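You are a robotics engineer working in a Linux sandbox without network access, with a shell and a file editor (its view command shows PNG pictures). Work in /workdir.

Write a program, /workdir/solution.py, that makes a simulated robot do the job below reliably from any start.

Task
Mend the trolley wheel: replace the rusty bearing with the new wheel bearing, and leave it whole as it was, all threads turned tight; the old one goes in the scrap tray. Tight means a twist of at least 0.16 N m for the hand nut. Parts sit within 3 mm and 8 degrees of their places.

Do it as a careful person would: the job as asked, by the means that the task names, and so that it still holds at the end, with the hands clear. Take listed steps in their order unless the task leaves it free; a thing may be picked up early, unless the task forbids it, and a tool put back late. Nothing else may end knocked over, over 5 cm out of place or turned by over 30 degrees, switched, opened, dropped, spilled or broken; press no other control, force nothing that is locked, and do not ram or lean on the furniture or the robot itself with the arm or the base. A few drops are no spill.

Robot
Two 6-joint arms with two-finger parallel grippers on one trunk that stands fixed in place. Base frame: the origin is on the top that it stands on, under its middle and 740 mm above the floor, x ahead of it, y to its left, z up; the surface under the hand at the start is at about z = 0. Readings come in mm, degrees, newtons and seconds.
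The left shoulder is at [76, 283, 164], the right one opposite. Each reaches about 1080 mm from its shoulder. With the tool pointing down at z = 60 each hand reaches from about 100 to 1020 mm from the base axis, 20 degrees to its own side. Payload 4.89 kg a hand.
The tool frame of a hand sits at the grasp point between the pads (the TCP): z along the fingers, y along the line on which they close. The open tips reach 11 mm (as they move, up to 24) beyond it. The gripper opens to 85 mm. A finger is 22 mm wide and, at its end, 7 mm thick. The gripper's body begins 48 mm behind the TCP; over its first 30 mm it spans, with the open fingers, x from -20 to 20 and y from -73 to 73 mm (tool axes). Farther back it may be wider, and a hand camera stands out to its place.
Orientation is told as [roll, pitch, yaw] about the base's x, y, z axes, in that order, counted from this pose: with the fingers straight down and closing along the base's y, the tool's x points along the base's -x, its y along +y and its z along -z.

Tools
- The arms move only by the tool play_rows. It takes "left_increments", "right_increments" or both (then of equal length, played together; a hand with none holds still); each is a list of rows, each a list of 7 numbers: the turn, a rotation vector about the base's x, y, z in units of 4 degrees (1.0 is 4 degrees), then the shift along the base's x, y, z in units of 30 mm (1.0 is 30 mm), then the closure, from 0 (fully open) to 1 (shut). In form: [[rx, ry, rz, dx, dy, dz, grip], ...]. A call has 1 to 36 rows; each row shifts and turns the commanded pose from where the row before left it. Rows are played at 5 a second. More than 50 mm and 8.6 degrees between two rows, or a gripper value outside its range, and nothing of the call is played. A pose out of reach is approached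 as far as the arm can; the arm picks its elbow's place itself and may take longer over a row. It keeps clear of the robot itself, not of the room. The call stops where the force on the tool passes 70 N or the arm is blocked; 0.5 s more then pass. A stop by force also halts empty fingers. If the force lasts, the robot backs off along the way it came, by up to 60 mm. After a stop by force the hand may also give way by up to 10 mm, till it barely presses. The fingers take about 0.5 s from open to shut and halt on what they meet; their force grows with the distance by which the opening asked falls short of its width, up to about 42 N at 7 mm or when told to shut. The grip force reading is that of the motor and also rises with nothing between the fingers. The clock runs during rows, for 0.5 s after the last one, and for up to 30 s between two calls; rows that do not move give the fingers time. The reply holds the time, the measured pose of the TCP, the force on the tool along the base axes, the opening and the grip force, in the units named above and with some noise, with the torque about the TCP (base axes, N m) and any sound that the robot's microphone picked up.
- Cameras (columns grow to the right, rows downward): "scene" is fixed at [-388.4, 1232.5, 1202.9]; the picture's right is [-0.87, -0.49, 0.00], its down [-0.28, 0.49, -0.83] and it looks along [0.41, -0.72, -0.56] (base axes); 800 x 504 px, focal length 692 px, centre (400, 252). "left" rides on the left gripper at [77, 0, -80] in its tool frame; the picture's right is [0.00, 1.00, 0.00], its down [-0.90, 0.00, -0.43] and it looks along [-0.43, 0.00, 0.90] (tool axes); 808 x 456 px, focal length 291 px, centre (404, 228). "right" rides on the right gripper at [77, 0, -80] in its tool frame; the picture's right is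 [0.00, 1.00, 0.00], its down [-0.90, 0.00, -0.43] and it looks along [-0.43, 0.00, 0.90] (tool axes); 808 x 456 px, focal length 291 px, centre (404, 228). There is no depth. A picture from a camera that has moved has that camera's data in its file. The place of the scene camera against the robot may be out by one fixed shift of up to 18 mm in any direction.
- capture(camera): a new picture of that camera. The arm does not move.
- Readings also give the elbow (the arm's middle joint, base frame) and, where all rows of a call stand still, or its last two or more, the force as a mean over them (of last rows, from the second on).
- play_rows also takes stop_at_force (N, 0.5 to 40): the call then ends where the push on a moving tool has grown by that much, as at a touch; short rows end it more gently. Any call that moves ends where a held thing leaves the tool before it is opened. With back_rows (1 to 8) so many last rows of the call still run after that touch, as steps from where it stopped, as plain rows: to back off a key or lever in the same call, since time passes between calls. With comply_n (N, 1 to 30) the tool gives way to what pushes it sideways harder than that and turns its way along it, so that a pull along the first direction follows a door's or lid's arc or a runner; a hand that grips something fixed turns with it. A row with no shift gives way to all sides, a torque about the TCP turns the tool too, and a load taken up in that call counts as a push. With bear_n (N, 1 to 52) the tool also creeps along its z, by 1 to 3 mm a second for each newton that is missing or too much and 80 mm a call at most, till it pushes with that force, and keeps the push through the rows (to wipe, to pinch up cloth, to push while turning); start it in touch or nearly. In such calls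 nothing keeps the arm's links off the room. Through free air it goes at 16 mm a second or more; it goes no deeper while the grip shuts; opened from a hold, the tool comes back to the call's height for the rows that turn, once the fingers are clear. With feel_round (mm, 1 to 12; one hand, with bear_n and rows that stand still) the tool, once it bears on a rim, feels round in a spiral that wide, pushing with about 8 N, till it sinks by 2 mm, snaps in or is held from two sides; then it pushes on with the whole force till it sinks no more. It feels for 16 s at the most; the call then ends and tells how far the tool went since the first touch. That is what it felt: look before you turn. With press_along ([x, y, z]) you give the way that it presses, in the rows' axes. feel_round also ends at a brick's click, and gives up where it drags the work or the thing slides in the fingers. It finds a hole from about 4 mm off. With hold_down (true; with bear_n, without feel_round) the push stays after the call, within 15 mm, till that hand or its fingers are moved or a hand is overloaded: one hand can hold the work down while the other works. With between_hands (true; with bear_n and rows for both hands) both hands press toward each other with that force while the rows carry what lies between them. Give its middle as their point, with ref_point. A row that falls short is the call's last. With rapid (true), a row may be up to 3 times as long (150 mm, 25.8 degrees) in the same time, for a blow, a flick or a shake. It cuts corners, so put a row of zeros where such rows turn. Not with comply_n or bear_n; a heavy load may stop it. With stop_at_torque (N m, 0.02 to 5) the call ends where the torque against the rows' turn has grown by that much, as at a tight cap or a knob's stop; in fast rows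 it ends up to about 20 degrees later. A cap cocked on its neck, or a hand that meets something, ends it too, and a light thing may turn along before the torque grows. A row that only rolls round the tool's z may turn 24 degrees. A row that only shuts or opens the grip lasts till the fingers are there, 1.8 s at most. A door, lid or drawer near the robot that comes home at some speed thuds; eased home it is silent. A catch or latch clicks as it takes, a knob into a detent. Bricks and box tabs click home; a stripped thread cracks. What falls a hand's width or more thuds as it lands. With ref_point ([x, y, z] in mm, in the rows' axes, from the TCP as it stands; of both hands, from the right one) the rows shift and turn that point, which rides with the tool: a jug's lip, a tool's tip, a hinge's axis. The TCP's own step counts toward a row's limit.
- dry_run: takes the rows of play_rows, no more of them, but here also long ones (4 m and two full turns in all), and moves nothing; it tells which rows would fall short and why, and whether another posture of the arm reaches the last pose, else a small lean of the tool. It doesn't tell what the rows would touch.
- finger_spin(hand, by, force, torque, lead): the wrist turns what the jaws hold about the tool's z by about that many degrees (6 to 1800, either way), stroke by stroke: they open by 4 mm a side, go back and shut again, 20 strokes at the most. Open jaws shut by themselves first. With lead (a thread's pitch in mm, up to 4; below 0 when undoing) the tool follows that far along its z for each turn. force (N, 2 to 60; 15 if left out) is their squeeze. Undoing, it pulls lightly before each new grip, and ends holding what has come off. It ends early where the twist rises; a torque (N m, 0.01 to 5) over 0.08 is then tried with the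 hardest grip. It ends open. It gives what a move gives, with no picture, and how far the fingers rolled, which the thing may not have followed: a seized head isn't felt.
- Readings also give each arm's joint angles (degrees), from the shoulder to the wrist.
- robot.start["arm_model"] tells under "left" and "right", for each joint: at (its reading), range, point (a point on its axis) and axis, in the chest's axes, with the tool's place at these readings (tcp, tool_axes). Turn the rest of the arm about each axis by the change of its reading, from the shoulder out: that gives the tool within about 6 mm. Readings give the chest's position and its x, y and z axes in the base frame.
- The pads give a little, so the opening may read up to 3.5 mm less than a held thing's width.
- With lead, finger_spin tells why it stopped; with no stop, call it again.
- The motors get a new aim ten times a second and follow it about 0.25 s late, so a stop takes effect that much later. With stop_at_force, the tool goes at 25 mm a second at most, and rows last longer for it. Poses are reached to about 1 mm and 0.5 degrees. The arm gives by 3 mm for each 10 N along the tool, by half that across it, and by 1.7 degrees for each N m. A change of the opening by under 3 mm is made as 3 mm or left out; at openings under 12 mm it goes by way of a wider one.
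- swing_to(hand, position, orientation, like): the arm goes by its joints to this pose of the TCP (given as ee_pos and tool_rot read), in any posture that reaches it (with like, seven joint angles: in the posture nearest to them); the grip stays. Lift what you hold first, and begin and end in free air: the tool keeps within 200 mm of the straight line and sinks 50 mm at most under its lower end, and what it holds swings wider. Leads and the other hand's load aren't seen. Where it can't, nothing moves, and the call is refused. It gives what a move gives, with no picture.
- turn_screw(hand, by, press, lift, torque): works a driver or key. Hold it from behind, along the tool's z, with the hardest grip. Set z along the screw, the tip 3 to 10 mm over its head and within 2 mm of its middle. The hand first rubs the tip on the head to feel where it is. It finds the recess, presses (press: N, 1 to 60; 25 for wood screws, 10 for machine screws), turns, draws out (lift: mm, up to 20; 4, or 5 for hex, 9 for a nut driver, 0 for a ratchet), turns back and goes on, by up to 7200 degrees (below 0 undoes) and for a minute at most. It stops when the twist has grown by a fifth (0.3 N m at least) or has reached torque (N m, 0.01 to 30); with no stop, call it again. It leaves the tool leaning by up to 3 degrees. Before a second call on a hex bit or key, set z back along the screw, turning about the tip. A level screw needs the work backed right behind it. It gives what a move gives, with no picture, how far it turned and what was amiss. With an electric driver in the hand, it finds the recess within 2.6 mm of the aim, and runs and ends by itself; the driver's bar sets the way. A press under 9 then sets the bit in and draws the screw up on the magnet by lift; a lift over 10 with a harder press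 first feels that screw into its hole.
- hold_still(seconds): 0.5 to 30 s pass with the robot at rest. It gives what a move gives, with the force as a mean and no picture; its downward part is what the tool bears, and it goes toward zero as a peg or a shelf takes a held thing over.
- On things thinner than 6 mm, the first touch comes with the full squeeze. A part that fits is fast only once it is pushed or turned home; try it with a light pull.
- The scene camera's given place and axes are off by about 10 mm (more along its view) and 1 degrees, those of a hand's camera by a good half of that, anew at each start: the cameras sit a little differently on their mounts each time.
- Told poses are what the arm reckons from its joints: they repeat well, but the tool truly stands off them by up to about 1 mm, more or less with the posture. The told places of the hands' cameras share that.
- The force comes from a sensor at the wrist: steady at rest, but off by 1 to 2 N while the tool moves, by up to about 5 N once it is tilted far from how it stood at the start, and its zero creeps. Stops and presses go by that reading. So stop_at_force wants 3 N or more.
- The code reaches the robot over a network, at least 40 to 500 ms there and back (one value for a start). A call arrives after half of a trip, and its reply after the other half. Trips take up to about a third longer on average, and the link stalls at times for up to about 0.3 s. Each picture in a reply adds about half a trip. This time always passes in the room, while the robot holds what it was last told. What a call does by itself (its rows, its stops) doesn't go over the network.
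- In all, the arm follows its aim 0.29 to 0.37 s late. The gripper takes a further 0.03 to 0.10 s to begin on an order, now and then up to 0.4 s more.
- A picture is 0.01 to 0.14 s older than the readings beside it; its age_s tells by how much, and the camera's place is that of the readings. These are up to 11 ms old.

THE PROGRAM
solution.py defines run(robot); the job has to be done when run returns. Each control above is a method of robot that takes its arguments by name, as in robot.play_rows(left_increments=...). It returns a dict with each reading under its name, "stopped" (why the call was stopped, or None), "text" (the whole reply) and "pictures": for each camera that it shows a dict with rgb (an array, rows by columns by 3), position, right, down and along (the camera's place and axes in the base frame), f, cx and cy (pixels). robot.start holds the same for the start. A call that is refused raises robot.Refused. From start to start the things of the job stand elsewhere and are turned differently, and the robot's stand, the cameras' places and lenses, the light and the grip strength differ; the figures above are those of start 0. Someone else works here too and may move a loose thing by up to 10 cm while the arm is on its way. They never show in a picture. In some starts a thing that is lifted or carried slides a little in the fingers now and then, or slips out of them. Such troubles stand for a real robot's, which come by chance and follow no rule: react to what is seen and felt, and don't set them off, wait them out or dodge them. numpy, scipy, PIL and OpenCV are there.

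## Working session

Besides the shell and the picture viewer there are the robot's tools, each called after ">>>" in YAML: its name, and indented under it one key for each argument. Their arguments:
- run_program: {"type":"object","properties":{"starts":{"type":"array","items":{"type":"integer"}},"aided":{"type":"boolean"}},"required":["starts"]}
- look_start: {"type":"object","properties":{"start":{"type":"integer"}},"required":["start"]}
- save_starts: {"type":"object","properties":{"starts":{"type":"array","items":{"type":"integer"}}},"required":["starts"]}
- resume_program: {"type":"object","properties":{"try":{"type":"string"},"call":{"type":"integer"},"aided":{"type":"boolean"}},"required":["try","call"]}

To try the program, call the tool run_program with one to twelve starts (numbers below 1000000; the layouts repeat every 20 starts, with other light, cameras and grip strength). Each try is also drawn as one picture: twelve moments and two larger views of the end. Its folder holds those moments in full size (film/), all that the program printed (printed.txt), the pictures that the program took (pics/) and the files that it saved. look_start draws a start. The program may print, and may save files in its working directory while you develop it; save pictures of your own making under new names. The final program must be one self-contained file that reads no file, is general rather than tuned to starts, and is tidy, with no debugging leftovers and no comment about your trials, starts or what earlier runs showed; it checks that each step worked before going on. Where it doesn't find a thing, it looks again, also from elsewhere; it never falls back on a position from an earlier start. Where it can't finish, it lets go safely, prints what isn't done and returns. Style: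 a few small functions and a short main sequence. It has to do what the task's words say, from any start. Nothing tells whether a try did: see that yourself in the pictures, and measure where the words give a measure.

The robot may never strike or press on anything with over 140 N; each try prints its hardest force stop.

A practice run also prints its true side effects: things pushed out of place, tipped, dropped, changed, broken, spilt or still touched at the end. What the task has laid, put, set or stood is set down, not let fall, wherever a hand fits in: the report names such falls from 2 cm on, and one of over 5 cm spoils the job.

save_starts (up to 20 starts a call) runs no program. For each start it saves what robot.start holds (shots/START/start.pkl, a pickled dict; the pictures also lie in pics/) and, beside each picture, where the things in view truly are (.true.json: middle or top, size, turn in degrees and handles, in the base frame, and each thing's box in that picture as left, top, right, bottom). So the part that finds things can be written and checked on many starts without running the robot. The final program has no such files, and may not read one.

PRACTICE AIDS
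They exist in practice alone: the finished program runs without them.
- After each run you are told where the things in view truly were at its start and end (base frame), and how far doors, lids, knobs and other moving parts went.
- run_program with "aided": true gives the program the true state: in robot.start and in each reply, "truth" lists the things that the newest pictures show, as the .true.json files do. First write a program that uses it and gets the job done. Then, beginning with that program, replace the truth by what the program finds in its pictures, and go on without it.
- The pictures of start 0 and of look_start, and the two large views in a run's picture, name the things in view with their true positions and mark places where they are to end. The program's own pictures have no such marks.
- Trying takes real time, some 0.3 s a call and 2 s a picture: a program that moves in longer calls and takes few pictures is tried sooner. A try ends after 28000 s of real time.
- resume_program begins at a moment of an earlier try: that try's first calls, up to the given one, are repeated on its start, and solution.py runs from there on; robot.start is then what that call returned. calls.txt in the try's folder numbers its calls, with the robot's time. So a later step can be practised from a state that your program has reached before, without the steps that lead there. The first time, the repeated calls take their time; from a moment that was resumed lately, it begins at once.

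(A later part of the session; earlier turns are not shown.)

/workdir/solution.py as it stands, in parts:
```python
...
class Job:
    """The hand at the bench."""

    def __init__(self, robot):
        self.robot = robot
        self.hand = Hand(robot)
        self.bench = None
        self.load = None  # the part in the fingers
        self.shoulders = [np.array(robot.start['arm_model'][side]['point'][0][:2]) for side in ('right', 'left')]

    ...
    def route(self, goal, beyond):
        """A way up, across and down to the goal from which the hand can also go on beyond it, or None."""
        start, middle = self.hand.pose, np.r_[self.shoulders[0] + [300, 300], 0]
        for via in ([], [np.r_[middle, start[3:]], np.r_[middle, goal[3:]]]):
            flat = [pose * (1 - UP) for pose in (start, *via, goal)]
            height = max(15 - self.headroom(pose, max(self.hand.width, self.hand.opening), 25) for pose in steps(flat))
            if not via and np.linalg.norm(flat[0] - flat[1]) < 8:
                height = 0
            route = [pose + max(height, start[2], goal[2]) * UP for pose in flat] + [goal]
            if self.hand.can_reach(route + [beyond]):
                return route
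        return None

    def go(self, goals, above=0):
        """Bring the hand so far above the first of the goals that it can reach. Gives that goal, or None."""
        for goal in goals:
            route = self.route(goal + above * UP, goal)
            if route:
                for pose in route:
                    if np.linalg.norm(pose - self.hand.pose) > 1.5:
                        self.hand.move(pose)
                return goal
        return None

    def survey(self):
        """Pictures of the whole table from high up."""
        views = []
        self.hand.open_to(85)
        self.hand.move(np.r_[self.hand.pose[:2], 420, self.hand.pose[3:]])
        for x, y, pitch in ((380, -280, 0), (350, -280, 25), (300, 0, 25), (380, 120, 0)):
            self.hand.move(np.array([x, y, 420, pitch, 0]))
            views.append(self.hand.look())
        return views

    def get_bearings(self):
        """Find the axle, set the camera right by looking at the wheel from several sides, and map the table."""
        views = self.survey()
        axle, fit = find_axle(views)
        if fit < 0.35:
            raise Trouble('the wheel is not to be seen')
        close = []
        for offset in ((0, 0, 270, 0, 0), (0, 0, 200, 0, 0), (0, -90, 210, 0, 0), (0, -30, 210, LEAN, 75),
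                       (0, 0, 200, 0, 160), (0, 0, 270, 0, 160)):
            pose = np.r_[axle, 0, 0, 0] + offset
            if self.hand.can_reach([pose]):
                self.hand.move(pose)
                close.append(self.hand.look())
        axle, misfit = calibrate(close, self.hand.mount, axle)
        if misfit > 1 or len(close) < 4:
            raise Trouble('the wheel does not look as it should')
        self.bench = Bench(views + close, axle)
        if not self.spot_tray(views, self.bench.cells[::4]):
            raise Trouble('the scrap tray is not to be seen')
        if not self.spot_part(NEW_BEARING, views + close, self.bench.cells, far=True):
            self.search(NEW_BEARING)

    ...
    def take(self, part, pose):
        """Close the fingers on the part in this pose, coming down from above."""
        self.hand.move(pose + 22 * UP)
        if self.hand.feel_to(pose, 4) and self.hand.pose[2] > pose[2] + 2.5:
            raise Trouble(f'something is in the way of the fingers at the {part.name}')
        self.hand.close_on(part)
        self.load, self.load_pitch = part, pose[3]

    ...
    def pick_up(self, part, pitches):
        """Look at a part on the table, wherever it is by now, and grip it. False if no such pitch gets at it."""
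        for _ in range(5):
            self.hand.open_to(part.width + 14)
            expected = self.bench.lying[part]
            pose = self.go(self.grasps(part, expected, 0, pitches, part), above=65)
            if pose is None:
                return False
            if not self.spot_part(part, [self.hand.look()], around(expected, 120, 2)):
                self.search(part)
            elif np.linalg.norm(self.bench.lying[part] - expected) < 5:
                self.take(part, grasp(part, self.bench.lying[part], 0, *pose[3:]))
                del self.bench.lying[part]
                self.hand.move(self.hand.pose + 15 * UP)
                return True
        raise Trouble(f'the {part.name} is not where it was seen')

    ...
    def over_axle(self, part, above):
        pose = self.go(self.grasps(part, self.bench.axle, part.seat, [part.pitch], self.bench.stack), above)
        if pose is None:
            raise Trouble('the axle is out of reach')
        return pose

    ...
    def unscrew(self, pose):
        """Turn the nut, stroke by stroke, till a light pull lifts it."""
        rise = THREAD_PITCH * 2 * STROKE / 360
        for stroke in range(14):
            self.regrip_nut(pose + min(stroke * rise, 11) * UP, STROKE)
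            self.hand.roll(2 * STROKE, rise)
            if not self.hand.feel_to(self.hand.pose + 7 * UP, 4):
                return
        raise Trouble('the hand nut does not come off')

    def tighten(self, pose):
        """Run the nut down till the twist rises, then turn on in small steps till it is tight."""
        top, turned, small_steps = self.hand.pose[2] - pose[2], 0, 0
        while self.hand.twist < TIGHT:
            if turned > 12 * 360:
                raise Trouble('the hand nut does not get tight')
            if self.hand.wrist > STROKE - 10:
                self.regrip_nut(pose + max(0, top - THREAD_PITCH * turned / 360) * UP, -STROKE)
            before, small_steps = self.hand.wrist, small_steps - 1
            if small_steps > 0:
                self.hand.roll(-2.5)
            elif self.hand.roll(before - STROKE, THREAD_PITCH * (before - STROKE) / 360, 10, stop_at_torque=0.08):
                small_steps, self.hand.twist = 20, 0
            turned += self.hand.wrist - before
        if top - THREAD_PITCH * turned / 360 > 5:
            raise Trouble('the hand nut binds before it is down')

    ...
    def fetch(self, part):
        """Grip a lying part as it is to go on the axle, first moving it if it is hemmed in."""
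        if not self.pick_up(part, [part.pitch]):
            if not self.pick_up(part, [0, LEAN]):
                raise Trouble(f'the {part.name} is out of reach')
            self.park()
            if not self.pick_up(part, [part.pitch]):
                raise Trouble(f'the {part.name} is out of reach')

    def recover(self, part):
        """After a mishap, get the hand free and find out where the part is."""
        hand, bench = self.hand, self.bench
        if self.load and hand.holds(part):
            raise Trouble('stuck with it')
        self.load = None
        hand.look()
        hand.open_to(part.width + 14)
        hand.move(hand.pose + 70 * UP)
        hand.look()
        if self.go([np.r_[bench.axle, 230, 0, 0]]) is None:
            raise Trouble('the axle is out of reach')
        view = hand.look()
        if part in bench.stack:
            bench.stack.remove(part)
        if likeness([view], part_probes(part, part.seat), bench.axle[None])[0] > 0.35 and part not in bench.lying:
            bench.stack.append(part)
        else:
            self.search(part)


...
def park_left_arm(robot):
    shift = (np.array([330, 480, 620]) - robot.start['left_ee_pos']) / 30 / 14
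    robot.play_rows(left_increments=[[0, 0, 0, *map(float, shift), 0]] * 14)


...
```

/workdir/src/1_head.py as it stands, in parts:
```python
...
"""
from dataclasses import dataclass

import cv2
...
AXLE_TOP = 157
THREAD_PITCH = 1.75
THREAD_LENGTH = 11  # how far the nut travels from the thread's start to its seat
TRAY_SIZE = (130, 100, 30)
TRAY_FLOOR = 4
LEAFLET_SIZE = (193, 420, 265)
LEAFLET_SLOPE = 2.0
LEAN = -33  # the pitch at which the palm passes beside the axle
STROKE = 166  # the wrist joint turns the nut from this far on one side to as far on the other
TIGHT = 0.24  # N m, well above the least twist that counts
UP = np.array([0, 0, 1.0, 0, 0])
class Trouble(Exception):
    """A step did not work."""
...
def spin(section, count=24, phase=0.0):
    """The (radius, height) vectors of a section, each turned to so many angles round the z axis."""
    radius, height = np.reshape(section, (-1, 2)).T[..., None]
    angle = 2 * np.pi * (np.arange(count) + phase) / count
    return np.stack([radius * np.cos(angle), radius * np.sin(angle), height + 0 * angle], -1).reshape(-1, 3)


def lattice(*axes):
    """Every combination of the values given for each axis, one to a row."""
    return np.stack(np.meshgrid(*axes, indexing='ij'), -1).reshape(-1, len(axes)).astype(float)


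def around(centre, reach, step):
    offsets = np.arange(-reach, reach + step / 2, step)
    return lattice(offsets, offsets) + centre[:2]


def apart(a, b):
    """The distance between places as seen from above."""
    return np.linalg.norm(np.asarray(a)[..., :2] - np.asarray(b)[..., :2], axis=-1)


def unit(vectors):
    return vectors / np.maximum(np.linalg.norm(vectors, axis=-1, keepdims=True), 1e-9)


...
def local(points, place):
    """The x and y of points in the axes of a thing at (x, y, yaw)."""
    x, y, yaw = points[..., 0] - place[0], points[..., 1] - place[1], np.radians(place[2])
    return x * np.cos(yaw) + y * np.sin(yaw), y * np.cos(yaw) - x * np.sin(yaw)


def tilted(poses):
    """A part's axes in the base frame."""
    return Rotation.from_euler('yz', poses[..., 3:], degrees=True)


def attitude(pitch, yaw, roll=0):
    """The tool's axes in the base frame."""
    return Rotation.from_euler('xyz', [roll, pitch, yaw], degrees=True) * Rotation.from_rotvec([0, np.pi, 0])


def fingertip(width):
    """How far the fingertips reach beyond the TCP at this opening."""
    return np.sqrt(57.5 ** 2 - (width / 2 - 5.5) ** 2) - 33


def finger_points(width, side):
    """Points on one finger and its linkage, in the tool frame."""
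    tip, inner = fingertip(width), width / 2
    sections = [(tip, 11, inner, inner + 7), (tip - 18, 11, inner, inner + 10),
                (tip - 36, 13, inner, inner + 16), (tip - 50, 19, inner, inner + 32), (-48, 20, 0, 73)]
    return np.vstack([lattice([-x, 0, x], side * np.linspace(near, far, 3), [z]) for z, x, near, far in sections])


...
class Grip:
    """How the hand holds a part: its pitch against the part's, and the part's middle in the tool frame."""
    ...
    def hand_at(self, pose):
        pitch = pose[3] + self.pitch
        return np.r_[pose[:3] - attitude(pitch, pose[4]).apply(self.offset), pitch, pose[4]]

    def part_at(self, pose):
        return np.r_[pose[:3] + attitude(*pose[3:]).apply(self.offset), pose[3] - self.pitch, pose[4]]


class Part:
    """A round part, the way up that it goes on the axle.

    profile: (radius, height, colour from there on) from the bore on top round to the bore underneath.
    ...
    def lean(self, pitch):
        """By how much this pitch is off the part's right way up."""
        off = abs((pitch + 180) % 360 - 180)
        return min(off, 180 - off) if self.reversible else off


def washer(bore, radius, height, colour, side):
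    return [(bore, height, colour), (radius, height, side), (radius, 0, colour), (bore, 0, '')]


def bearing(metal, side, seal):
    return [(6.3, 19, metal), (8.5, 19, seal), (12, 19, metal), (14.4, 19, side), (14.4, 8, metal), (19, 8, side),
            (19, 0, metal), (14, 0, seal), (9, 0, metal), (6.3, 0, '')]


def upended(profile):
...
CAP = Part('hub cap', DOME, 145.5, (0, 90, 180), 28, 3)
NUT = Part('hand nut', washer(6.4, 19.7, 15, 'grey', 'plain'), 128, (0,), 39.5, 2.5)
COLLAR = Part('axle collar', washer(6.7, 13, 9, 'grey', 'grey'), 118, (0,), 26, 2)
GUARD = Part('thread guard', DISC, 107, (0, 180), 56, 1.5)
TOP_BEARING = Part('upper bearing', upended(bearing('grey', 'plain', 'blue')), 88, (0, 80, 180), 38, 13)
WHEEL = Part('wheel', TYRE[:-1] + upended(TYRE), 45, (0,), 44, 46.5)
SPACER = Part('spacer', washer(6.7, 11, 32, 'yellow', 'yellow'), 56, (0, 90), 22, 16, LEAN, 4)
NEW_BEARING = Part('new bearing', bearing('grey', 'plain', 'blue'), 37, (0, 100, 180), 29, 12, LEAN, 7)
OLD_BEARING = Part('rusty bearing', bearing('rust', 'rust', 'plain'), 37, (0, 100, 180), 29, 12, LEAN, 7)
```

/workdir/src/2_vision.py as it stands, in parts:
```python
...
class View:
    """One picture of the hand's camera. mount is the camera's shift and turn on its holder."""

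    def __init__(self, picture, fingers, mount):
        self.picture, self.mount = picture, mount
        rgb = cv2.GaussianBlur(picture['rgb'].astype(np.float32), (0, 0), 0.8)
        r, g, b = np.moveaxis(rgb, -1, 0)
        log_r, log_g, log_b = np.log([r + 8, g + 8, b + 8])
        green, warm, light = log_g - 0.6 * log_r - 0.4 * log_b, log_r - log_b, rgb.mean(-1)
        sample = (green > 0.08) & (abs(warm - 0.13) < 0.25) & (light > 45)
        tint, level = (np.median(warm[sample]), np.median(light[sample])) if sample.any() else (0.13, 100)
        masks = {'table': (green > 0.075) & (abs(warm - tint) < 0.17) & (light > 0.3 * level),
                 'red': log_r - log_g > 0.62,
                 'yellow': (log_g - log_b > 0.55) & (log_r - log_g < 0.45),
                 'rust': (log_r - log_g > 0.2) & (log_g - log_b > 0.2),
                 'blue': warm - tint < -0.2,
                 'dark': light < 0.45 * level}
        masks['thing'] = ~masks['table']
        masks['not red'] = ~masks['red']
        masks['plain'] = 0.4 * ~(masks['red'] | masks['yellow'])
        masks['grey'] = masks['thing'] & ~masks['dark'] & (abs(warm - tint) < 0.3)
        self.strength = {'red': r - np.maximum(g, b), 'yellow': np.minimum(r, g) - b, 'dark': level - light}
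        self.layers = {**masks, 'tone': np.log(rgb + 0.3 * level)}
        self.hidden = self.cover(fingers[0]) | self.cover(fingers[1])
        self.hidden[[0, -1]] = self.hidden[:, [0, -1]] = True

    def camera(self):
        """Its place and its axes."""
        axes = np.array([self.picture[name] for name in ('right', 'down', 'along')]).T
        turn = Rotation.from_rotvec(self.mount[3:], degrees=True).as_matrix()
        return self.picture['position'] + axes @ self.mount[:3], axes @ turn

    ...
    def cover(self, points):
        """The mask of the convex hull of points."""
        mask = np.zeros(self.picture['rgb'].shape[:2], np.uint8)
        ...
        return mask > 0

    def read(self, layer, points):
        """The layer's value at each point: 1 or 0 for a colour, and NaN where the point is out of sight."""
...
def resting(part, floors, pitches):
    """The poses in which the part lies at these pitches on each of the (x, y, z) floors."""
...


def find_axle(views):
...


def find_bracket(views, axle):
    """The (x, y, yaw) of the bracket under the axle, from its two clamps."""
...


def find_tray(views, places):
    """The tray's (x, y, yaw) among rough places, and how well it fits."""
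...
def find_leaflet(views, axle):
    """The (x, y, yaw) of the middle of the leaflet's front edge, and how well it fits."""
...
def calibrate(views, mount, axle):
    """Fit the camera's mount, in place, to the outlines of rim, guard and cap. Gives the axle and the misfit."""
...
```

```bash
cd /workdir; python3 - <<'E'
s=open('src/1_head.py').read()
s=s.replace('''from dataclasses import dataclass
''','''from contextlib import suppress
from dataclasses import dataclass
''')
s=s.replace('''LEAN = -33  # the pitch at which the palm passes beside the axle
''','''BRACKET_TOP = 26
RIM_TOP = 87  # of the wheel on the axle
LEAN = -33  # the hand's pitch at which the palm passes beside the axle
PITCHES = (0, 20, -20, LEAN, 40, -40, 57, 70)  # at which the hand can work at the table
YAWS = range(-165, 226, 15)
HOVER = 65  # the last stretch down is made slowly, by feel
SPARE = 14  # of the open fingers over a part's width
SEEN = 0.38  # the least match that counts as seeing a part
''')
s=s.replace('''def finger_points(''','''def finger_reach(width, pitch):
    """How far the lowest corner of a finger is below the TCP."""
    return fingertip(width) * np.cos(np.radians(pitch)) + 11 * abs(np.sin(np.radians(pitch)))


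def finger_points(''')
s=s.replace('''        return np.r_[pose[:3] + attitude(*pose[3:]).apply(self.offset), pose[3] - self.pitch, pose[4]]
''','''        return np.r_[pose[:3] + attitude(*pose[3:]).apply(self.offset), pose[3] - self.pitch, pose[4]]

    def righting(self):
        """The hand's pitches, first those that leave the part nearest to its right way up."""
        return sorted(PITCHES, key=lambda pitch: self.part.lean(pitch - self.pitch))
''')
s=s.replace('''        return min(off, 180 - off) if self.reversible else off
''','''        return min(off, 180 - off) if self.reversible else off

    def points(self, pose):
        return tilted(pose).apply(spin(self.section, 12)) + pose[:3]

    def loose_grip(self, pitch, hand_pitch):
        """A grip round the part's widest, as deep as what it lies on allows."""
        width = 2 * self.radius
        below = finger_reach(width, hand_pitch) - (fingertip(width) - 9) * np.cos(np.radians(hand_pitch))
        drop = attitude(hand_pitch, 0).inv().apply([0, 0, min(0, self.depth(pitch) - 1.5 - below)])
        return Grip(self, width, hand_pitch - pitch, drop + [0, 0, fingertip(width) - 9])
''')
s+="STACK = [OLD_BEARING, SPACER, WHEEL, TOP_BEARING, GUARD, COLLAR, NUT, CAP]\n"
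open('src/1_head.py','w').write(s)
s=open('src/2_vision.py').read()
s=s.replace('''    """One picture of the hand's camera. mount is the camera's shift and turn on its holder."""

    def __init__(self, picture, fingers, mount):''','''    """One picture of the hand's camera.

    mount is the camera's shift and turn on its holder; screens are the points of solids that block its sight.
    """

    def __init__(self, picture, screens, mount):''')
s=s.replace("self.hidden = self.cover(fingers[0]) | self.cover(fingers[1])","self.hidden = np.any([self.cover(points) for points in screens], 0)")
open('src/2_vision.py','w').write(s)
E
cat > src/3_hand.py <<'E'


# Moving

def steps(route, stride=40):
    """The poses along a route, near enough to one another for rows."""
    poses = []
    for start, end in zip(route, route[1:]):
        count = max(np.linalg.norm((end - start)[:3]) / stride, np.linalg.norm((end - start)[3:]) / 7.5, 1)
        poses.extend(np.linspace(start, end, int(np.ceil(count)) + 1)[1:])
    return poses


class Hand:
    """The right hand and its camera."""

    def __init__(self, robot):
        self.robot = robot
        self.opening = 85
        self.grip = None
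        self.told = ''  # the robot's replies since the fingers last shut
        self.mount = np.zeros(6)
        self.note(robot.start)
        self.lens = self.turn.inv().apply(robot.start['pictures']['right']['position'] - self.pose[:3])

    def note(self, reply):
        roll, pitch, yaw = reply['right_tool_rot']
        pan, self.wrist = reply['right_joint angles'][0], reply['right_joint angles'][6]
        yaw += 360 * round((pan - self.wrist - yaw) / 360)
        self.pose = np.r_[reply['right_ee_pos'], pitch, yaw]
        self.turn = attitude(pitch, yaw, roll)
        self.width = reply['right_gripper_width']
        self.twist = abs(reply['right_torque'][2])
        self.told += reply['text']

    def holds(self):
        return self.grip is not None and self.width > self.opening + 3

    def increments(self, rows):
        return [[*map(float, np.divide(row, [4, 4, 4, 30, 30, 30])), 1 - self.opening / 85] for row in rows]

    def play(self, rows, **options):
        """Play rows of turn (degrees) and shift (mm). True if they were stopped short."""
        for first in range(0, len(rows), 36):
            reply = self.robot.play_rows(right_increments=self.increments(rows[first:first + 36]), **options)
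            self.note(reply)
            if self.grip and not self.holds():
                raise Trouble(f'the {self.grip.part.name} is not in the fingers')
            if reply['stopped']:
                return True
        return False

    def rows(self, poses):
        turns = [self.turn] + [attitude(*pose[3:]) for pose in poses]
        shifts = np.diff([self.pose] + list(poses), axis=0)[:, :3]
        return [np.r_[(b * a.inv()).as_rotvec(degrees=True), shift] for a, b, shift in zip(turns, turns[1:], shifts)]

    def can_reach(self, route):
        """Whether the arm can follow the route and has some turn to spare at its end."""
        poses = [pose for a, b in zip([self.pose] + route, route) for pose in np.linspace(a, b, 6)[1:]]
        rows = self.rows(poses + [poses[-1] + [0, 0, 0, 0, spare] for spare in (-6, 6)])
        try:
            return 'every row is in reach' in self.robot.dry_run(right_increments=self.increments(rows))['text']
        except self.robot.Refused:
            return False

    def feel_to(self, pose, force):
        """Go slowly toward a pose. True if a push of this force ended the move."""
        return self.play(self.rows(steps([self.pose, pose])), stop_at_force=force)

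    def move(self, pose):
        stopped = self.play(self.rows(steps([self.pose, pose], 30)) + [np.zeros(6)] * 2)
        if stopped or np.linalg.norm(self.pose - pose) > 6:
            raise Trouble('the hand was stopped on its way')

    def roll(self, degrees, rise=0.0, stride=23.5, **options):
        count = int(abs(degrees) // stride) + 1
        return self.play([np.array([0, 0, degrees, 0, 0, rise]) / count] * count, **options)

    def open_to(self, width):
        self.opening, self.grip = float(min(width, 85)), None
        self.play([np.zeros(6)])

    def close(self, grip):
        self.open_to(grip.width - 10)
        if not -4.5 < self.width - grip.width < 2.5:
            raise Trouble(f'the fingers did not get the {grip.part.name}')
        self.grip, self.told = grip, ''

    def let_go(self):
        self.open_to(self.width + SPARE)

    def look(self):
        picture = dict(self.robot.capture(camera='right')['pictures']['right'])
        picture['position'] = self.pose[:3] + self.turn.apply(self.lens)
        screens = [self.turn.apply(finger_points(self.width, side)) + self.pose[:3] for side in (-1, 1)]
        if self.grip:
            screens.append(self.grip.part.points(self.grip.part_at(self.pose)))
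        return View(picture, screens, self.mount)


def arm_points(pose, width, shoulder):
    """Points of fingers, gripper, camera and wrist in the base frame, and the radius round each."""
    fingers = np.vstack([finger_points(width, side) for side in (-1, 1)])
    body = np.vstack([lattice([-30, 0, 30], [-35, 0, 35], [-88, -120, -150]),
                      lattice([45, 65, 85], [-15, 15], [-80, -105]), lattice([-12, 12], [-63, -30, 0, 30, 63], [-62])])
    turn = attitude(*pose[3:])
    along = turn.apply([0, 0, 1])
    wrist = pose[:3] - 242 * along
    out = wrist[:2] - shoulder
    pan = np.arctan2(out[1], out[0]) - np.arcsin(min(1, 133 / np.linalg.norm(out)))
    across = np.array([-np.sin(pan), np.cos(pan), 0])
    inner = wrist - 100 * unit(np.cross(along, across))
    housings = [wrist + 60 * along, wrist, inner, inner - 65 * across, inner - 130 * across]
    return (np.vstack([turn.apply(np.vstack([fingers, body])) + pose[:3], housings]),
            np.repeat([0, 12, 50], [len(fingers), len(body), len(housings)]))


# The bench

def outside(points, place, half_x, half_y):
    """How far points are outside a rectangle at (x, y, yaw), as seen from above."""
    x, y = local(points, place)
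    return np.maximum(abs(x) - half_x, abs(y) - half_y)


class Bench:
    """What stands where."""

    def __init__(self, views, axle):
        self.axle = axle
        self.bracket = find_bracket(views, axle)
        self.poses = {part: self.seated(part) for part in STACK}
        columns = np.arange(-60, 760, 4), np.arange(-600, 480, 4)
        self.cells = lattice(*columns)
        bare = sum(view.read('table', np.c_[self.cells, np.zeros(len(self.cells))]) == 1 for view in views) > 0
        bare = cv2.medianBlur(bare.reshape(len(columns[0]), -1).astype(np.uint8), 3)
        self.room = 4 * cv2.distanceTransform(np.pad(bare, 1), cv2.DIST_L2, 5)[1:-1, 1:-1].ravel()
        self.far_edge = self.cells[self.room > 8, 0].max(initial=0) + 8
        self.tray, tray_fit = find_tray(views, self.cells[::4])
        self.leaflet, leaflet_fit = find_leaflet(views, axle)
        if leaflet_fit < 0.3:
            self.leaflet[0] = self.far_edge
        if tray_fit < 0.5:
            raise Trouble('the scrap tray is not to be seen')

    def seated(self, part):
        return np.r_[self.axle, part.seat, 0, 0]

    def on_axle(self, pose):
        return apart(pose, self.axle) < 8

    def off_bracket(self, points):
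        return np.minimum(outside(points, self.bracket, 42, 62), outside(points, self.bracket, 16, 95))

    def off_tray(self, points):
        return outside(points, self.tray, TRAY_SIZE[0] / 2, TRAY_SIZE[1] / 2)

    def off_leaflet(self, points):
        depth, across = local(points, self.leaflet)
        return np.maximum(abs(depth - LEAFLET_SIZE[0] / 2) - LEAFLET_SIZE[0] / 2, abs(across) - LEAFLET_SIZE[1] / 2)

    def height(self, points, margin, but=None, axle=True):
        """The top of whatever is within margin of each point, leaving out one part and maybe all on the axle."""
        discs = [(self.axle, 28, 37), (self.axle, 7, AXLE_TOP)] * axle
        for part, pose in self.poses.items():
            if part is not but and (axle or not self.on_axle(pose)):
                middles = tilted(pose).apply(part.section[:, 1:] * [0, 0, 1]) + pose[:3]
                discs += [(middle, radius, middle[2] + radius * abs(np.sin(np.radians(pose[3]))))
                          for middle, radius in zip(middles, part.section[:, 0])]
        slope = ((local(points, self.leaflet)[0] + margin + 5) * LEAFLET_SLOPE).clip(0, LEAFLET_SIZE[2])
        wall = self.off_tray(points) + 3
        return np.max([top * (apart(points, middle) < radius + margin) for middle, radius, top in discs] + [
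            BRACKET_TOP * (self.off_bracket(points) < margin),
            np.where(abs(wall) < margin + 3, TRAY_SIZE[2], TRAY_FLOOR * (wall < 0)),
            slope * (self.off_leaflet(points) < margin + 10),
            700 * (points[:, 0] + margin > self.far_edge)], 0)

    def possible(self, part, spots):
        """The poses in which the part could be at these spots: on table, tray, bracket, wheel or axle."""
        free = (self.off_leaflet(spots) > 0) & (spots[:, 0] < self.far_edge) & (apart(spots, self.axle) > 25)
        for other, pose in self.poses.items():
            if other is not part and not self.on_axle(pose):
                free &= apart(spots, pose) > other.radius
        floors = np.c_[spots, np.select([outside(spots, self.bracket, 42, 62) < 0, self.off_tray(spots) < 0],
                                        [BRACKET_TOP, TRAY_FLOOR])]
        poses = [resting(part, floors[free], part.rests)]
        if part is not WHEEL and WHEEL in self.poses and self.on_axle(self.poses[WHEEL]):
            floors[:, 2] = RIM_TOP
            poses.append(resting(part, floors[free & (apart(spots, self.axle) < WHEEL.radius)], part.rests[::2]))
        if self.on_axle(spots).any():
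            poses.append(self.seated(part) + np.arange(0, AXLE_TOP + part.height / 2 - part.seat, 2)[:, None] * UP)
        return np.vstack(poses)

    def note(self, part, pose):
        """Take down where a part was seen; on the axle its place is known better than it is seen."""
        if self.on_axle(pose):
            pose = self.seated(part) + (pose[2] - part.seat) * (pose[2] > part.seat + 5) * UP
        self.poses[part] = pose

    def free_spots(self, part):
        """Spots on the bare table for a part, the roomiest and nearest first."""
        cells = self.cells
        room = [self.room, apart(cells, self.axle) - 90, self.off_tray(cells), self.off_leaflet(cells) - 45]
        room += [apart(cells, pose) - other.radius - (25 if other.grip.pitch or other is WHEEL else 0)
                 for other, pose in self.poses.items()]
        room = np.min(room, 0) - part.radius
        score = np.minimum(room, 50) - 0.08 * apart(cells, self.axle) - 0.1 * local(cells, self.leaflet)[0].clip(0)
        score[room < 15] = -np.inf
        while np.isfinite(score.max()):
            spot = cells[score.argmax()]
            score[apart(cells, spot) < 25] = -np.inf
            yield spot
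E
cat > src/4_job.py <<'E'


# Handling

class Job:
    """The hand at the bench."""

    def __init__(self, robot):
        self.hand = Hand(robot)
        self.bench = None
        self.shoulders = np.array([robot.start['arm_model'][side]['point'][0][:2] for side in ('right', 'left')])

    def headroom(self, pose, width, margin, **ignored):
        """How far the hand, and any load that isn't ignored, are above whatever is within margin of them."""
        points, radii = arm_points(pose, width, self.shoulders[0])
        if self.hand.grip and not ignored:
            points = np.vstack([points, self.hand.grip.part.points(self.hand.grip.part_at(pose))])
            radii = np.pad(radii, (0, len(points) - len(radii)))
        ground = self.bench.height(points, radii + margin, **ignored) if self.bench else LEAFLET_SIZE[2]
        return (points[:, 2] - radii - ground).min()

    def hand_poses(self, grip, place, yaws=YAWS):
        """The poses in which the open hand is clear when it has the part in this place, the best first."""
        ranked = []
        for yaw in yaws:
            pose = grip.hand_at(np.r_[place[:4], yaw])
            floor = place[2] - grip.part.depth(place[3])
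            pose[2] = max(pose[2], floor + 1.5 + finger_reach(grip.width, pose[3]))
            clear = sum(self.headroom(pose, grip.width + SPARE, margin, but=grip.part,
                                      axle=not self.bench.on_axle(place)) > 0 for margin in (2, 10, 22))
            if clear and apart(pose[:3] - attitude(*pose[3:]).apply([0, 0, 242]), self.shoulders[0]) > 250:
                ranked.append((abs(yaw - 90 * (pose[3] < 0)) - 100 * clear, pose))
        return [pose for _, pose in sorted(ranked, key=lambda entry: entry[0])]

    def route(self, goal, beyond):
        """A way up, across and down to the goal from which the hand can also go on beyond it, or None."""
        start, middle = self.hand.pose, np.r_[self.shoulders[0] + [300, 300], 0]
        for via in ([], [np.r_[middle, start[3:]], np.r_[middle, goal[3:]]]):
            flat = [pose * (1 - UP) for pose in (start, *via, goal)]
            height = max(15 - self.headroom(pose, self.hand.width, 25) for pose in steps(flat))
            if not via and np.linalg.norm(flat[0] - flat[1]) < 8:
                height = 0
            route = [pose + max(height, start[2], goal[2]) * UP for pose in flat] + [goal]
            if self.hand.can_reach(route + [beyond]):
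                return route
        return None

    def go(self, goals, above=0):
        """Bring the hand so far above the first of the goals that it can reach. Gives that goal, or None."""
        for goal in goals:
            route = self.route(goal + above * UP, goal)
            if route:
                for pose in route:
                    if np.linalg.norm(pose - self.hand.pose) > 1.5:
                        self.hand.move(pose)
                return goal
        return None

    def views_from(self, choices):
        """A picture from each list of poses in which the hand can reach one."""
        return [self.hand.look() for poses in choices if self.go(poses) is not None]

    def survey(self, yaw=0):
        """Pictures of the whole table from high up."""
        stands = (380, -280, 0), (350, -280, 25), (300, 0, 25), (380, 120, 0)
        return self.views_from([np.array([x, y, 420, pitch, yaw])] for x, y, pitch in stands)

    def look_at(self, point, distance, yaws=(-45, 45, 135)):
        """Pictures of a point from several sides."""
        def poses(yaw):
            for extra, pitch, turn in lattice([0, 60, 120], [0, 25, -25, 45], [0, 30]):
                pose = np.r_[point[:3] - attitude(pitch, yaw + turn).apply([0, 0, distance + extra]), pitch, yaw + turn]
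                if self.headroom(pose, self.hand.width, 15) > 10:
                    yield pose
        return self.views_from(map(poses, yaws))

    def map_bench(self, yaw):
        """Find the axle, set the camera right by looking at the wheel from several sides, and map the table."""
        views = self.survey(yaw)
        axle, fit = find_axle(views)
        if fit < 0.35:
            raise Trouble('the wheel is not to be seen')
        self.bench = Bench(views, axle)
        close = self.views_from([np.r_[axle, 0, 0, 0] + offset] for offset in (
            (0, 0, 270, 0, 0), (0, 0, 200, 0, 0), (0, -90, 210, 0, 0), (0, -30, 210, LEAN, 75),
            (0, 0, 200, 0, 160), (0, 0, 270, 0, 160)))
        axle, misfit = calibrate(close, self.hand.mount, axle)
        if misfit > 1 or len(close) < 4:
            raise Trouble('the wheel does not look as it should')
        self.bench = Bench(views + close, axle)
        self.search(NEW_BEARING, views + close)

    def spot(self, part, views, near, reach):
        """Note the part's pose if the views show it near a place."""
        pose, fit = sighting(views, part, self.bench.possible(part, around(near, reach, 3)), min(len(views), 2))
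        if fit > SEEN:
            self.bench.note(part, pose)
        return fit > SEEN

    def search(self, part, views):
        """Go through what looks like the part from afar till a closer look bears it out."""
        bench = self.bench
        bench.poses.pop(part, None)
        poses = bench.possible(part, bench.cells)
        for _ in range(5):
            guess, _ = sighting(views, part, poses)
            close = self.look_at(guess, 100)
            if close and self.spot(part, close, guess, 30):
                return
            poses = poses[np.linalg.norm((poses - guess)[:, :3], axis=1) > 25]
        raise Trouble(f'the {part.name} is not to be found')

    def spot_tray(self):
        for survey in (False, True):
            views = self.survey() if survey else self.look_at(np.r_[self.bench.tray[:2], 0], 200, [0])
            if views:
                tray, fit = find_tray(views, around(self.bench.tray, 140, 8))
                if fit > 0.5:
                    self.bench.tray = tray
                    return
        raise Trouble('the scrap tray is not to be seen')

    def ways_to_grip(self, part):
        """(grip, part's pose, hand's poses): first as it goes on the axle, then those that can right it best."""
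        place = self.bench.poses[part]
        if part.lean(place[3]) == 0:
            yield part.grip, place, self.hand_poses(part.grip, place)
        if part is not WHEEL and not self.bench.on_axle(place):
            ways = [(part.loose_grip(side[3], pitch), side) for pitch in PITCHES
                    for side in [place, place * [1, 1, 1, -1, 1] + [0, 0, 0, 0, 180]][:2 if place[3] % 180 else 1]]
            for grip, side in sorted(ways, key=lambda way: part.lean(way[0].righting()[0] - way[0].pitch) // 15):
                yaws = side[4] % 360 + np.array([-360, 0]) if place[3] % 180 else YAWS
                yield grip, side, self.hand_poses(grip, side, yaws)

    def approach(self, part):
        """Bring the open hand over the part. Gives the grip, and the part's pose as that grip has it."""
        for grip, place, poses in self.ways_to_grip(part):
            self.hand.open_to(grip.width + SPARE) if poses else None
            pose = self.go(poses, HOVER)
            if pose is not None:
                return grip, np.r_[place[:4], pose[4]]
        raise Trouble(f'the {part.name} is out of reach')

    def stays(self, part, reach):
        """Look whether the part is still as it was last seen, and take down any change."""
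        before = self.bench.poses[part]
        if not self.spot(part, [self.hand.look()], before, reach):
            raise Trouble(f'the {part.name} is not where it was seen')
        now = self.bench.poses[part]
        return np.linalg.norm((now - before)[:3]) < 5 and now[3] == before[3]

    def pick_up(self, part):
        """Grip the part where it is by now, and lift it. True if it is held just as it goes on the axle."""
        hand, bench = self.hand, self.bench
        for _ in range(5):
            grip, place = self.approach(part)
            if not self.stays(part, 9 if bench.on_axle(place) else 120):
                continue
            pose = grip.hand_at(np.r_[bench.poses[part][:3], place[3:]])
            if hand.feel_to(pose, 4) and hand.pose[2] > pose[2] + 2.5:
                raise Trouble(f'something is in the way of the fingers at the {part.name}')
            if bench.on_axle(place) or self.stays(part, 120):
                hand.close(grip)
                del bench.poses[part]
                self.lift()
                return grip is part.grip and place[2] < part.height / 2 + TRAY_FLOOR + 1
            hand.move(hand.pose + HOVER * UP)
        raise Trouble(f'the {part.name} does not stay put')

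    def lift(self):
        """Raise the load gently; off the axle, if it is on it."""
        hand, part, rise = self.hand, self.hand.grip.part, 15
        place = hand.grip.part_at(hand.pose)
        if self.bench.on_axle(place):
            if part is NUT and place[2] < NUT.seat + THREAD_LENGTH + 5:
                self.unscrew()
            rise = max(AXLE_TOP + 15 + part.height / 2 - hand.grip.part_at(hand.pose)[2], 2)
        if hand.feel_to(hand.pose + rise * UP, 20 if part is CAP else 14):
            hand.let_go()
            raise Trouble(f'the {part.name} is stuck')

    def set_down(self, spots, floor, pitches):
        """Lower the load on the first of the spots that will do, let go, and see how it comes to rest."""
        hand, grip = self.hand, self.hand.grip
        for spot in spots:
            places = [np.r_[spot, floor + grip.part.depth(pitch - grip.pitch), pitch - grip.pitch] for pitch in pitches]
            pose = self.go((pose for place in places for pose in self.hand_poses(grip, place)[:5]), HOVER)
            if pose is not None:
                hand.feel_to(pose - 12 * UP, 3)
                if hand.pose[2] < pose[2] + 10:
                    hand.let_go()
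                    hand.move(hand.pose + HOVER * UP)
                    self.bench.poses[grip.part] = grip.part_at(pose)
                    self.stays(grip.part, 120)
                    return
        raise Trouble(f'there is no room for the {grip.part.name}')

    def park(self):
        """Stand the load on a free spot of the table, as near to its right way up as this grip allows."""
        part = self.hand.grip.part
        spots = (spot for spot in self.bench.free_spots(part)
                 if apart(spot, self.shoulders).min() > 330 and np.linalg.norm(spot) > 150
                 and self.hand_poses(part.grip, np.r_[spot, part.height / 2, 0]))
        self.set_down(spots, 0, self.hand.grip.righting()[:1])

    def regrip_nut(self, rise, wrist):
        """Open, turn the wrist joint back to this angle and grip the nut again, so high above its seat."""
        self.hand.open_to(NUT.grip.width + 12)
        self.hand.roll(self.hand.wrist - wrist)
        self.hand.move(NUT.grip.hand_at(np.r_[self.bench.axle, NUT.seat + rise, 0, self.hand.pose[4]]))
        self.hand.close(NUT.grip)

    def unscrew(self):
        """Turn the nut, stroke by stroke, till a light pull lifts it."""
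        start, lead = NUT.grip.part_at(self.hand.pose)[2] - NUT.seat, THREAD_PITCH * 2 * STROKE / 360
        for stroke in range(14):
            self.regrip_nut(min(start + stroke * lead, THREAD_LENGTH), STROKE)
            self.hand.roll(2 * STROKE, lead)
            if not self.hand.feel_to(self.hand.pose + 7 * UP, 4):
                return
        self.hand.let_go()
        raise Trouble('the hand nut does not come off')

    def tighten(self):
        """Run the nut down till the twist rises, then turn on in small steps till it is tight."""
        hand, left, small_steps = self.hand, THREAD_LENGTH, 0
        while hand.twist < TIGHT:
            if left < -10:
                raise Trouble('the hand nut does not get tight')
            if hand.wrist > STROKE - 10:
                self.regrip_nut(max(left, 0), -STROKE)
            before, small_steps = hand.wrist, small_steps - 1
            if small_steps > 0:
                hand.roll(-2.5)
            elif hand.roll(before - STROKE, THREAD_PITCH * (before - STROKE) / 360, 10, stop_at_torque=0.08):
                small_steps, hand.twist = 20, 0
            left -= THREAD_PITCH * (hand.wrist - before) / 360
        if left > 3:
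            raise Trouble('the hand nut binds before it is down')

    def put_on(self):
        """Lower the load down the axle to its seat, fasten it, let go and see that it sits."""
        hand, bench, part = self.hand, self.bench, self.hand.grip.part
        pose = self.go(self.hand_poses(part.grip, bench.seated(part)), AXLE_TOP + 15 + part.height / 2 - part.seat)
        if pose is None:
            raise Trouble('the axle is out of reach')
        home = pose[2] + THREAD_LENGTH * (part is NUT)
        for attempt in range(4):
            if attempt:
                hand.play([np.zeros(6)] * 5, bear_n=8, feel_round=4, press_along=[0, 0, -1])
            hand.feel_to(np.r_[hand.pose[:2], home - 9, pose[3:]], 16 if part is CAP else 6)
            if hand.pose[2] < home + 7 and (part is not CAP or 'snap' in hand.told):
                break
        else:
            raise Trouble(f'the {part.name} does not go home on the axle')
        if part is NUT:
            self.tighten()
        hand.let_go()
        hand.move(hand.pose + HOVER * UP)
        bench.poses[part] = bench.seated(part)
        if not self.stays(part, 9):
            raise Trouble(f'the {part.name} does not sit in its place')

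    def free_hand(self):
        """Put away what the hand still holds, or else open it and draw it back."""
        if self.hand.holds():
            self.lift()
            self.park()
            return True
        self.hand.open_to(max(self.hand.width, self.hand.opening + 10) + SPARE * (self.hand.opening < self.hand.width + 3))
        self.hand.feel_to(self.hand.pose + HOVER * UP, 10)
        return False

    def recover(self, part, attempt):
        """After a mishap, get the hand free and find out where the part is."""
        spot = np.r_[self.hand.pose[:2], 0]
        if not self.free_hand():
            views = self.look_at(spot, 260, [0]) + self.look_at(self.bench.seated(WHEEL), 200, [0, 120])
            self.search(part, views + self.survey(30 * (attempt % 3 - 1)))


# The steps

def take_off(job, part):
    job.pick_up(part)
    job.park()


def scrap(job, part):
    job.pick_up(part)
    job.spot_tray()
    job.set_down([job.bench.tray[:2]], TRAY_FLOOR, job.hand.grip.righting())
    job.spot_tray()
    if job.bench.off_tray(job.bench.poses[part]) > -10:
        raise Trouble(f'the {part.name} is not in the scrap tray')


def refit(job, part):
    for _ in range(5):
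        if job.pick_up(part):
            return job.put_on()
        job.park()
    raise Trouble(f'the {part.name} cannot be gripped the right way up')


def persist(job, step, part, attempts=6):
    for attempt in range(attempts):
        try:
            if attempt:
                job.recover(part, attempt)
            return step(job, part)
        except Trouble:
            if attempt == attempts - 1:
                raise


def get_ready(robot, job):
    """Move the left arm out of the way and map the bench, from other sides if need be."""
    shift = (np.array([330, 480, 620]) - robot.start['left_ee_pos']) / 30 / 14
    robot.play_rows(left_increments=[[0, 0, 0, *map(float, shift), 0]] * 14)
    for yaw in (0, 40):
        with suppress(Trouble):
            return job.map_bench(yaw)
    return job.map_bench(-40)


def withdraw(job):
    """Leave nothing in the fingers and take the hand well clear."""
    hand = job.hand
    with suppress(Trouble):
        job.free_hand()
    with suppress(Trouble):
        if hand.holds():
            hand.feel_to(hand.pose * (1 - UP), 3)
        hand.let_go()
        hand.feel_to(hand.pose + max(300 - hand.pose[2], 2) * UP, 10)


def run(robot):
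    job = Job(robot)
    to_do = [(take_off, part) for part in STACK[:0:-1]] + [(scrap, OLD_BEARING)]
    to_do += [(refit, part) for part in [NEW_BEARING] + STACK[1:]]
    try:
        get_ready(robot, job)
        while to_do:
            persist(job, *to_do[0])
            to_do.pop(0)
        print('The wheel is mended and the rusty bearing is in the scrap tray.')
    except Trouble as trouble:
        print(f'Stopped, as {trouble}. Not done:',
              ', '.join(f'{step.__name__.replace("_", " ")} the {part.name}' for step, part in to_do))
    withdraw(job)
E
cat > dev/hook.py <<'E'


# ---- development hook
import pickle as _pk, time as _time
np.set_printoptions(precision=1, suppress=True, linewidth=200)
_S = {'n': 0, 't': 0, 'drops': 0}
_print = print
_logf = open('log.txt', 'w')
DROP = 0.0
def print(*a):
    _print(*a, file=_logf); _logf.flush()
    if str(a[0]).startswith(('Stopped', 'The wheel', 'end t')): _print(*[str(x)[:110] for x in a])
def _txt(x):
    return x.name if isinstance(x, Part) else 'grip%.0f' % x.pitch if isinstance(x, Grip) else str(x) if isinstance(x, (int, float, np.ndarray)) and np.size(x) < 6 else '_'
def _wrap(cls, name, after=None, big=False):
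    f = getattr(cls, name)
    def g(self, *a, **k):
        hand = self if isinstance(self, Hand) else self.hand
        tag = name + '(' + ','.join(map(_txt, a)) + ')'
        if big: print('==', tag, 't', _S['t'], 'call', _S['n']); _S['tag'] = tag
        try: r = f(self, *a, **k)
        except Trouble as e:
            if not hasattr(e, 'told'): e.told = 1; print('  !!', tag, e, hand.pose, hand.width, 'call', _S['n'])
            raise
        if after: print('  ', tag, '->', after(self, hand, a, r))
        return r
    setattr(cls, name, g)
class _Rob:
    def __init__(s, r): s.r = r; s.start = r.start; s.Refused = r.Refused; s.dice = np.random.default_rng(int(r.start['pictures']['right']['rgb'].sum()) % 100000)
    def __getattr__(s, n):
        def call(**k):
            _S['n'] += 1; hand = _S.get('hand'); rows = k.get('right_increments')
            if n == 'play_rows' and hand and hand.grip and len(k) == 1 and len(rows) > 3 and hand.pose[2] > 30 and not (hand.grip.part is NUT and abs(rows[0][2]) > 0.5 and abs(rows[0][3]) + abs(rows[0][4]) < 0.01) and s.dice.random() < DROP * (0.5 if _S['t'] - _S.get('last drop', -99) < 150 else 1):
                i = int(s.dice.integers(0, len(rows) - 1)); _S['drops'] += 1; _S['last drop'] = _S['t']
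                print('  ** DROP', hand.grip.part.name, 'row', i, 'of', len(rows), 'from', hand.pose)
                s.r.play_rows(right_increments=rows[:i] + [r[:6] + [1 - (hand.width + 4) / 85] for r in rows[i:i + 4]]); _S['n'] += 1
                k = {'right_increments': [[0] * 6 + [rows[0][6]]]}
            r = getattr(s.r, n)(**k); _S['last'] = r
            if 'time' in r: _S['t'] = r['time']; _S['read'] = r
            if n != 'dry_run':
                for l in r['text'].splitlines():
                    if not l.startswith(('time', 'left_', 'right_', 'chest', 'right joints allow', 'left joints allow', 'head pan')) and 'as much as was asked' not in l and n != 'capture': print('      >>', _S['n'], l[:200])
            elif 'every row' not in r['text']: print('      dry:', r['text'][:120].replace('\n', ' '))
            return r
        return call
_look = Hand.look
def _l(self):
    v = _look(self); t = _S['last'].get('truth'); _S['truth'] = t
    screens = [self.turn.apply(finger_points(self.width, side)) + self.pose[:3] for side in (-1, 1)]
    if self.grip: screens.append(self.grip.part.points(self.grip.part_at(self.pose)))
    _pk.dump({'pic': v.picture, 'fingers': screens, 'mount': v.mount.copy(), 'truth': t, 'pose': self.pose, 'width': self.width, 'tag': _S.get('tag'), 'n': _S['n']}, open('v%04d.pkl' % _S['n'], 'wb'))
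    return v
Hand.look = _l
_sighting = sighting
def sighting(views, part, poses, witnesses=1):
    t0 = _time.process_time(); pose, fit = _sighting(views, part, poses, witnesses); note = ''
    c = [o for o in _S.get('truth') or [] if 'tilt' in o]
    if c:
        o = min(c, key=lambda o: np.linalg.norm(o['centre'] - pose[:3])); note = '| %s err %s tilt %s' % (o['name'], pose[:3] - o['centre'], o['tilt'])
    print('   see', _S['n'], part.name, pose, 'fit %.2f' % fit, 'v%d' % len(views), '%.1fs' % (_time.process_time() - t0), note)
    return pose, fit
def _gb(job, hand, a, r):
    b = job.bench; _S['hand'] = hand
    _pk.dump(b.__dict__ | {'poses': None}, open('bench.pkl', 'wb'))
    return b.axle, 'mount', hand.mount, 'bracket', b.bracket, 'tray', b.tray, 'leaf', b.leaflet, 'edge', b.far_edge
_st = lambda j, h, a, r: '%s %s w %s F %s' % (r, h.pose, h.width, _S['read']['right_ft_force'])
for _n in ('pick_up', 'put_on', 'set_down', 'search', 'recover'): _wrap(Job, _n, big=True)
_wrap(Job, 'map_bench', _gb); _wrap(Job, 'spot_tray', lambda j, h, a, r: j.bench.tray); _wrap(Job, 'approach', lambda j, h, a, r: (_txt(r[0]), r[0] is a[0].grip, h.pose))
_wrap(Hand, 'feel_to', _st); _wrap(Hand, 'close', _st); _wrap(Hand, 'move')
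_wrap(Job, 'tighten', lambda j, h, a, r: 'z %.1f T %.2f' % (h.pose[2], h.twist))
_run = run
def run(robot):
    _run(_Rob(robot)); print('end t', _S['t'], 'calls', _S['n'], 'test drops', _S['drops'], 'cpu %.0f' % _time.process_time())
E
cat > dev/build.sh <<'E'
#!/bin/sh
cd /workdir
cat src/[0-9]_*.py > solution.py
if [ "$1" != clean ]; then sed "s/^DROP = .*/DROP = ${1:-0.0}/" dev/hook.py >> solution.py; fi
python3 -m py_compile solution.py && wc -l solution.py
E
dev/build.sh; python3 -m pyflakes solution.py 2>&1 | head
```

```text
1075 solution.py
python3.13: No module named pyflakes
```

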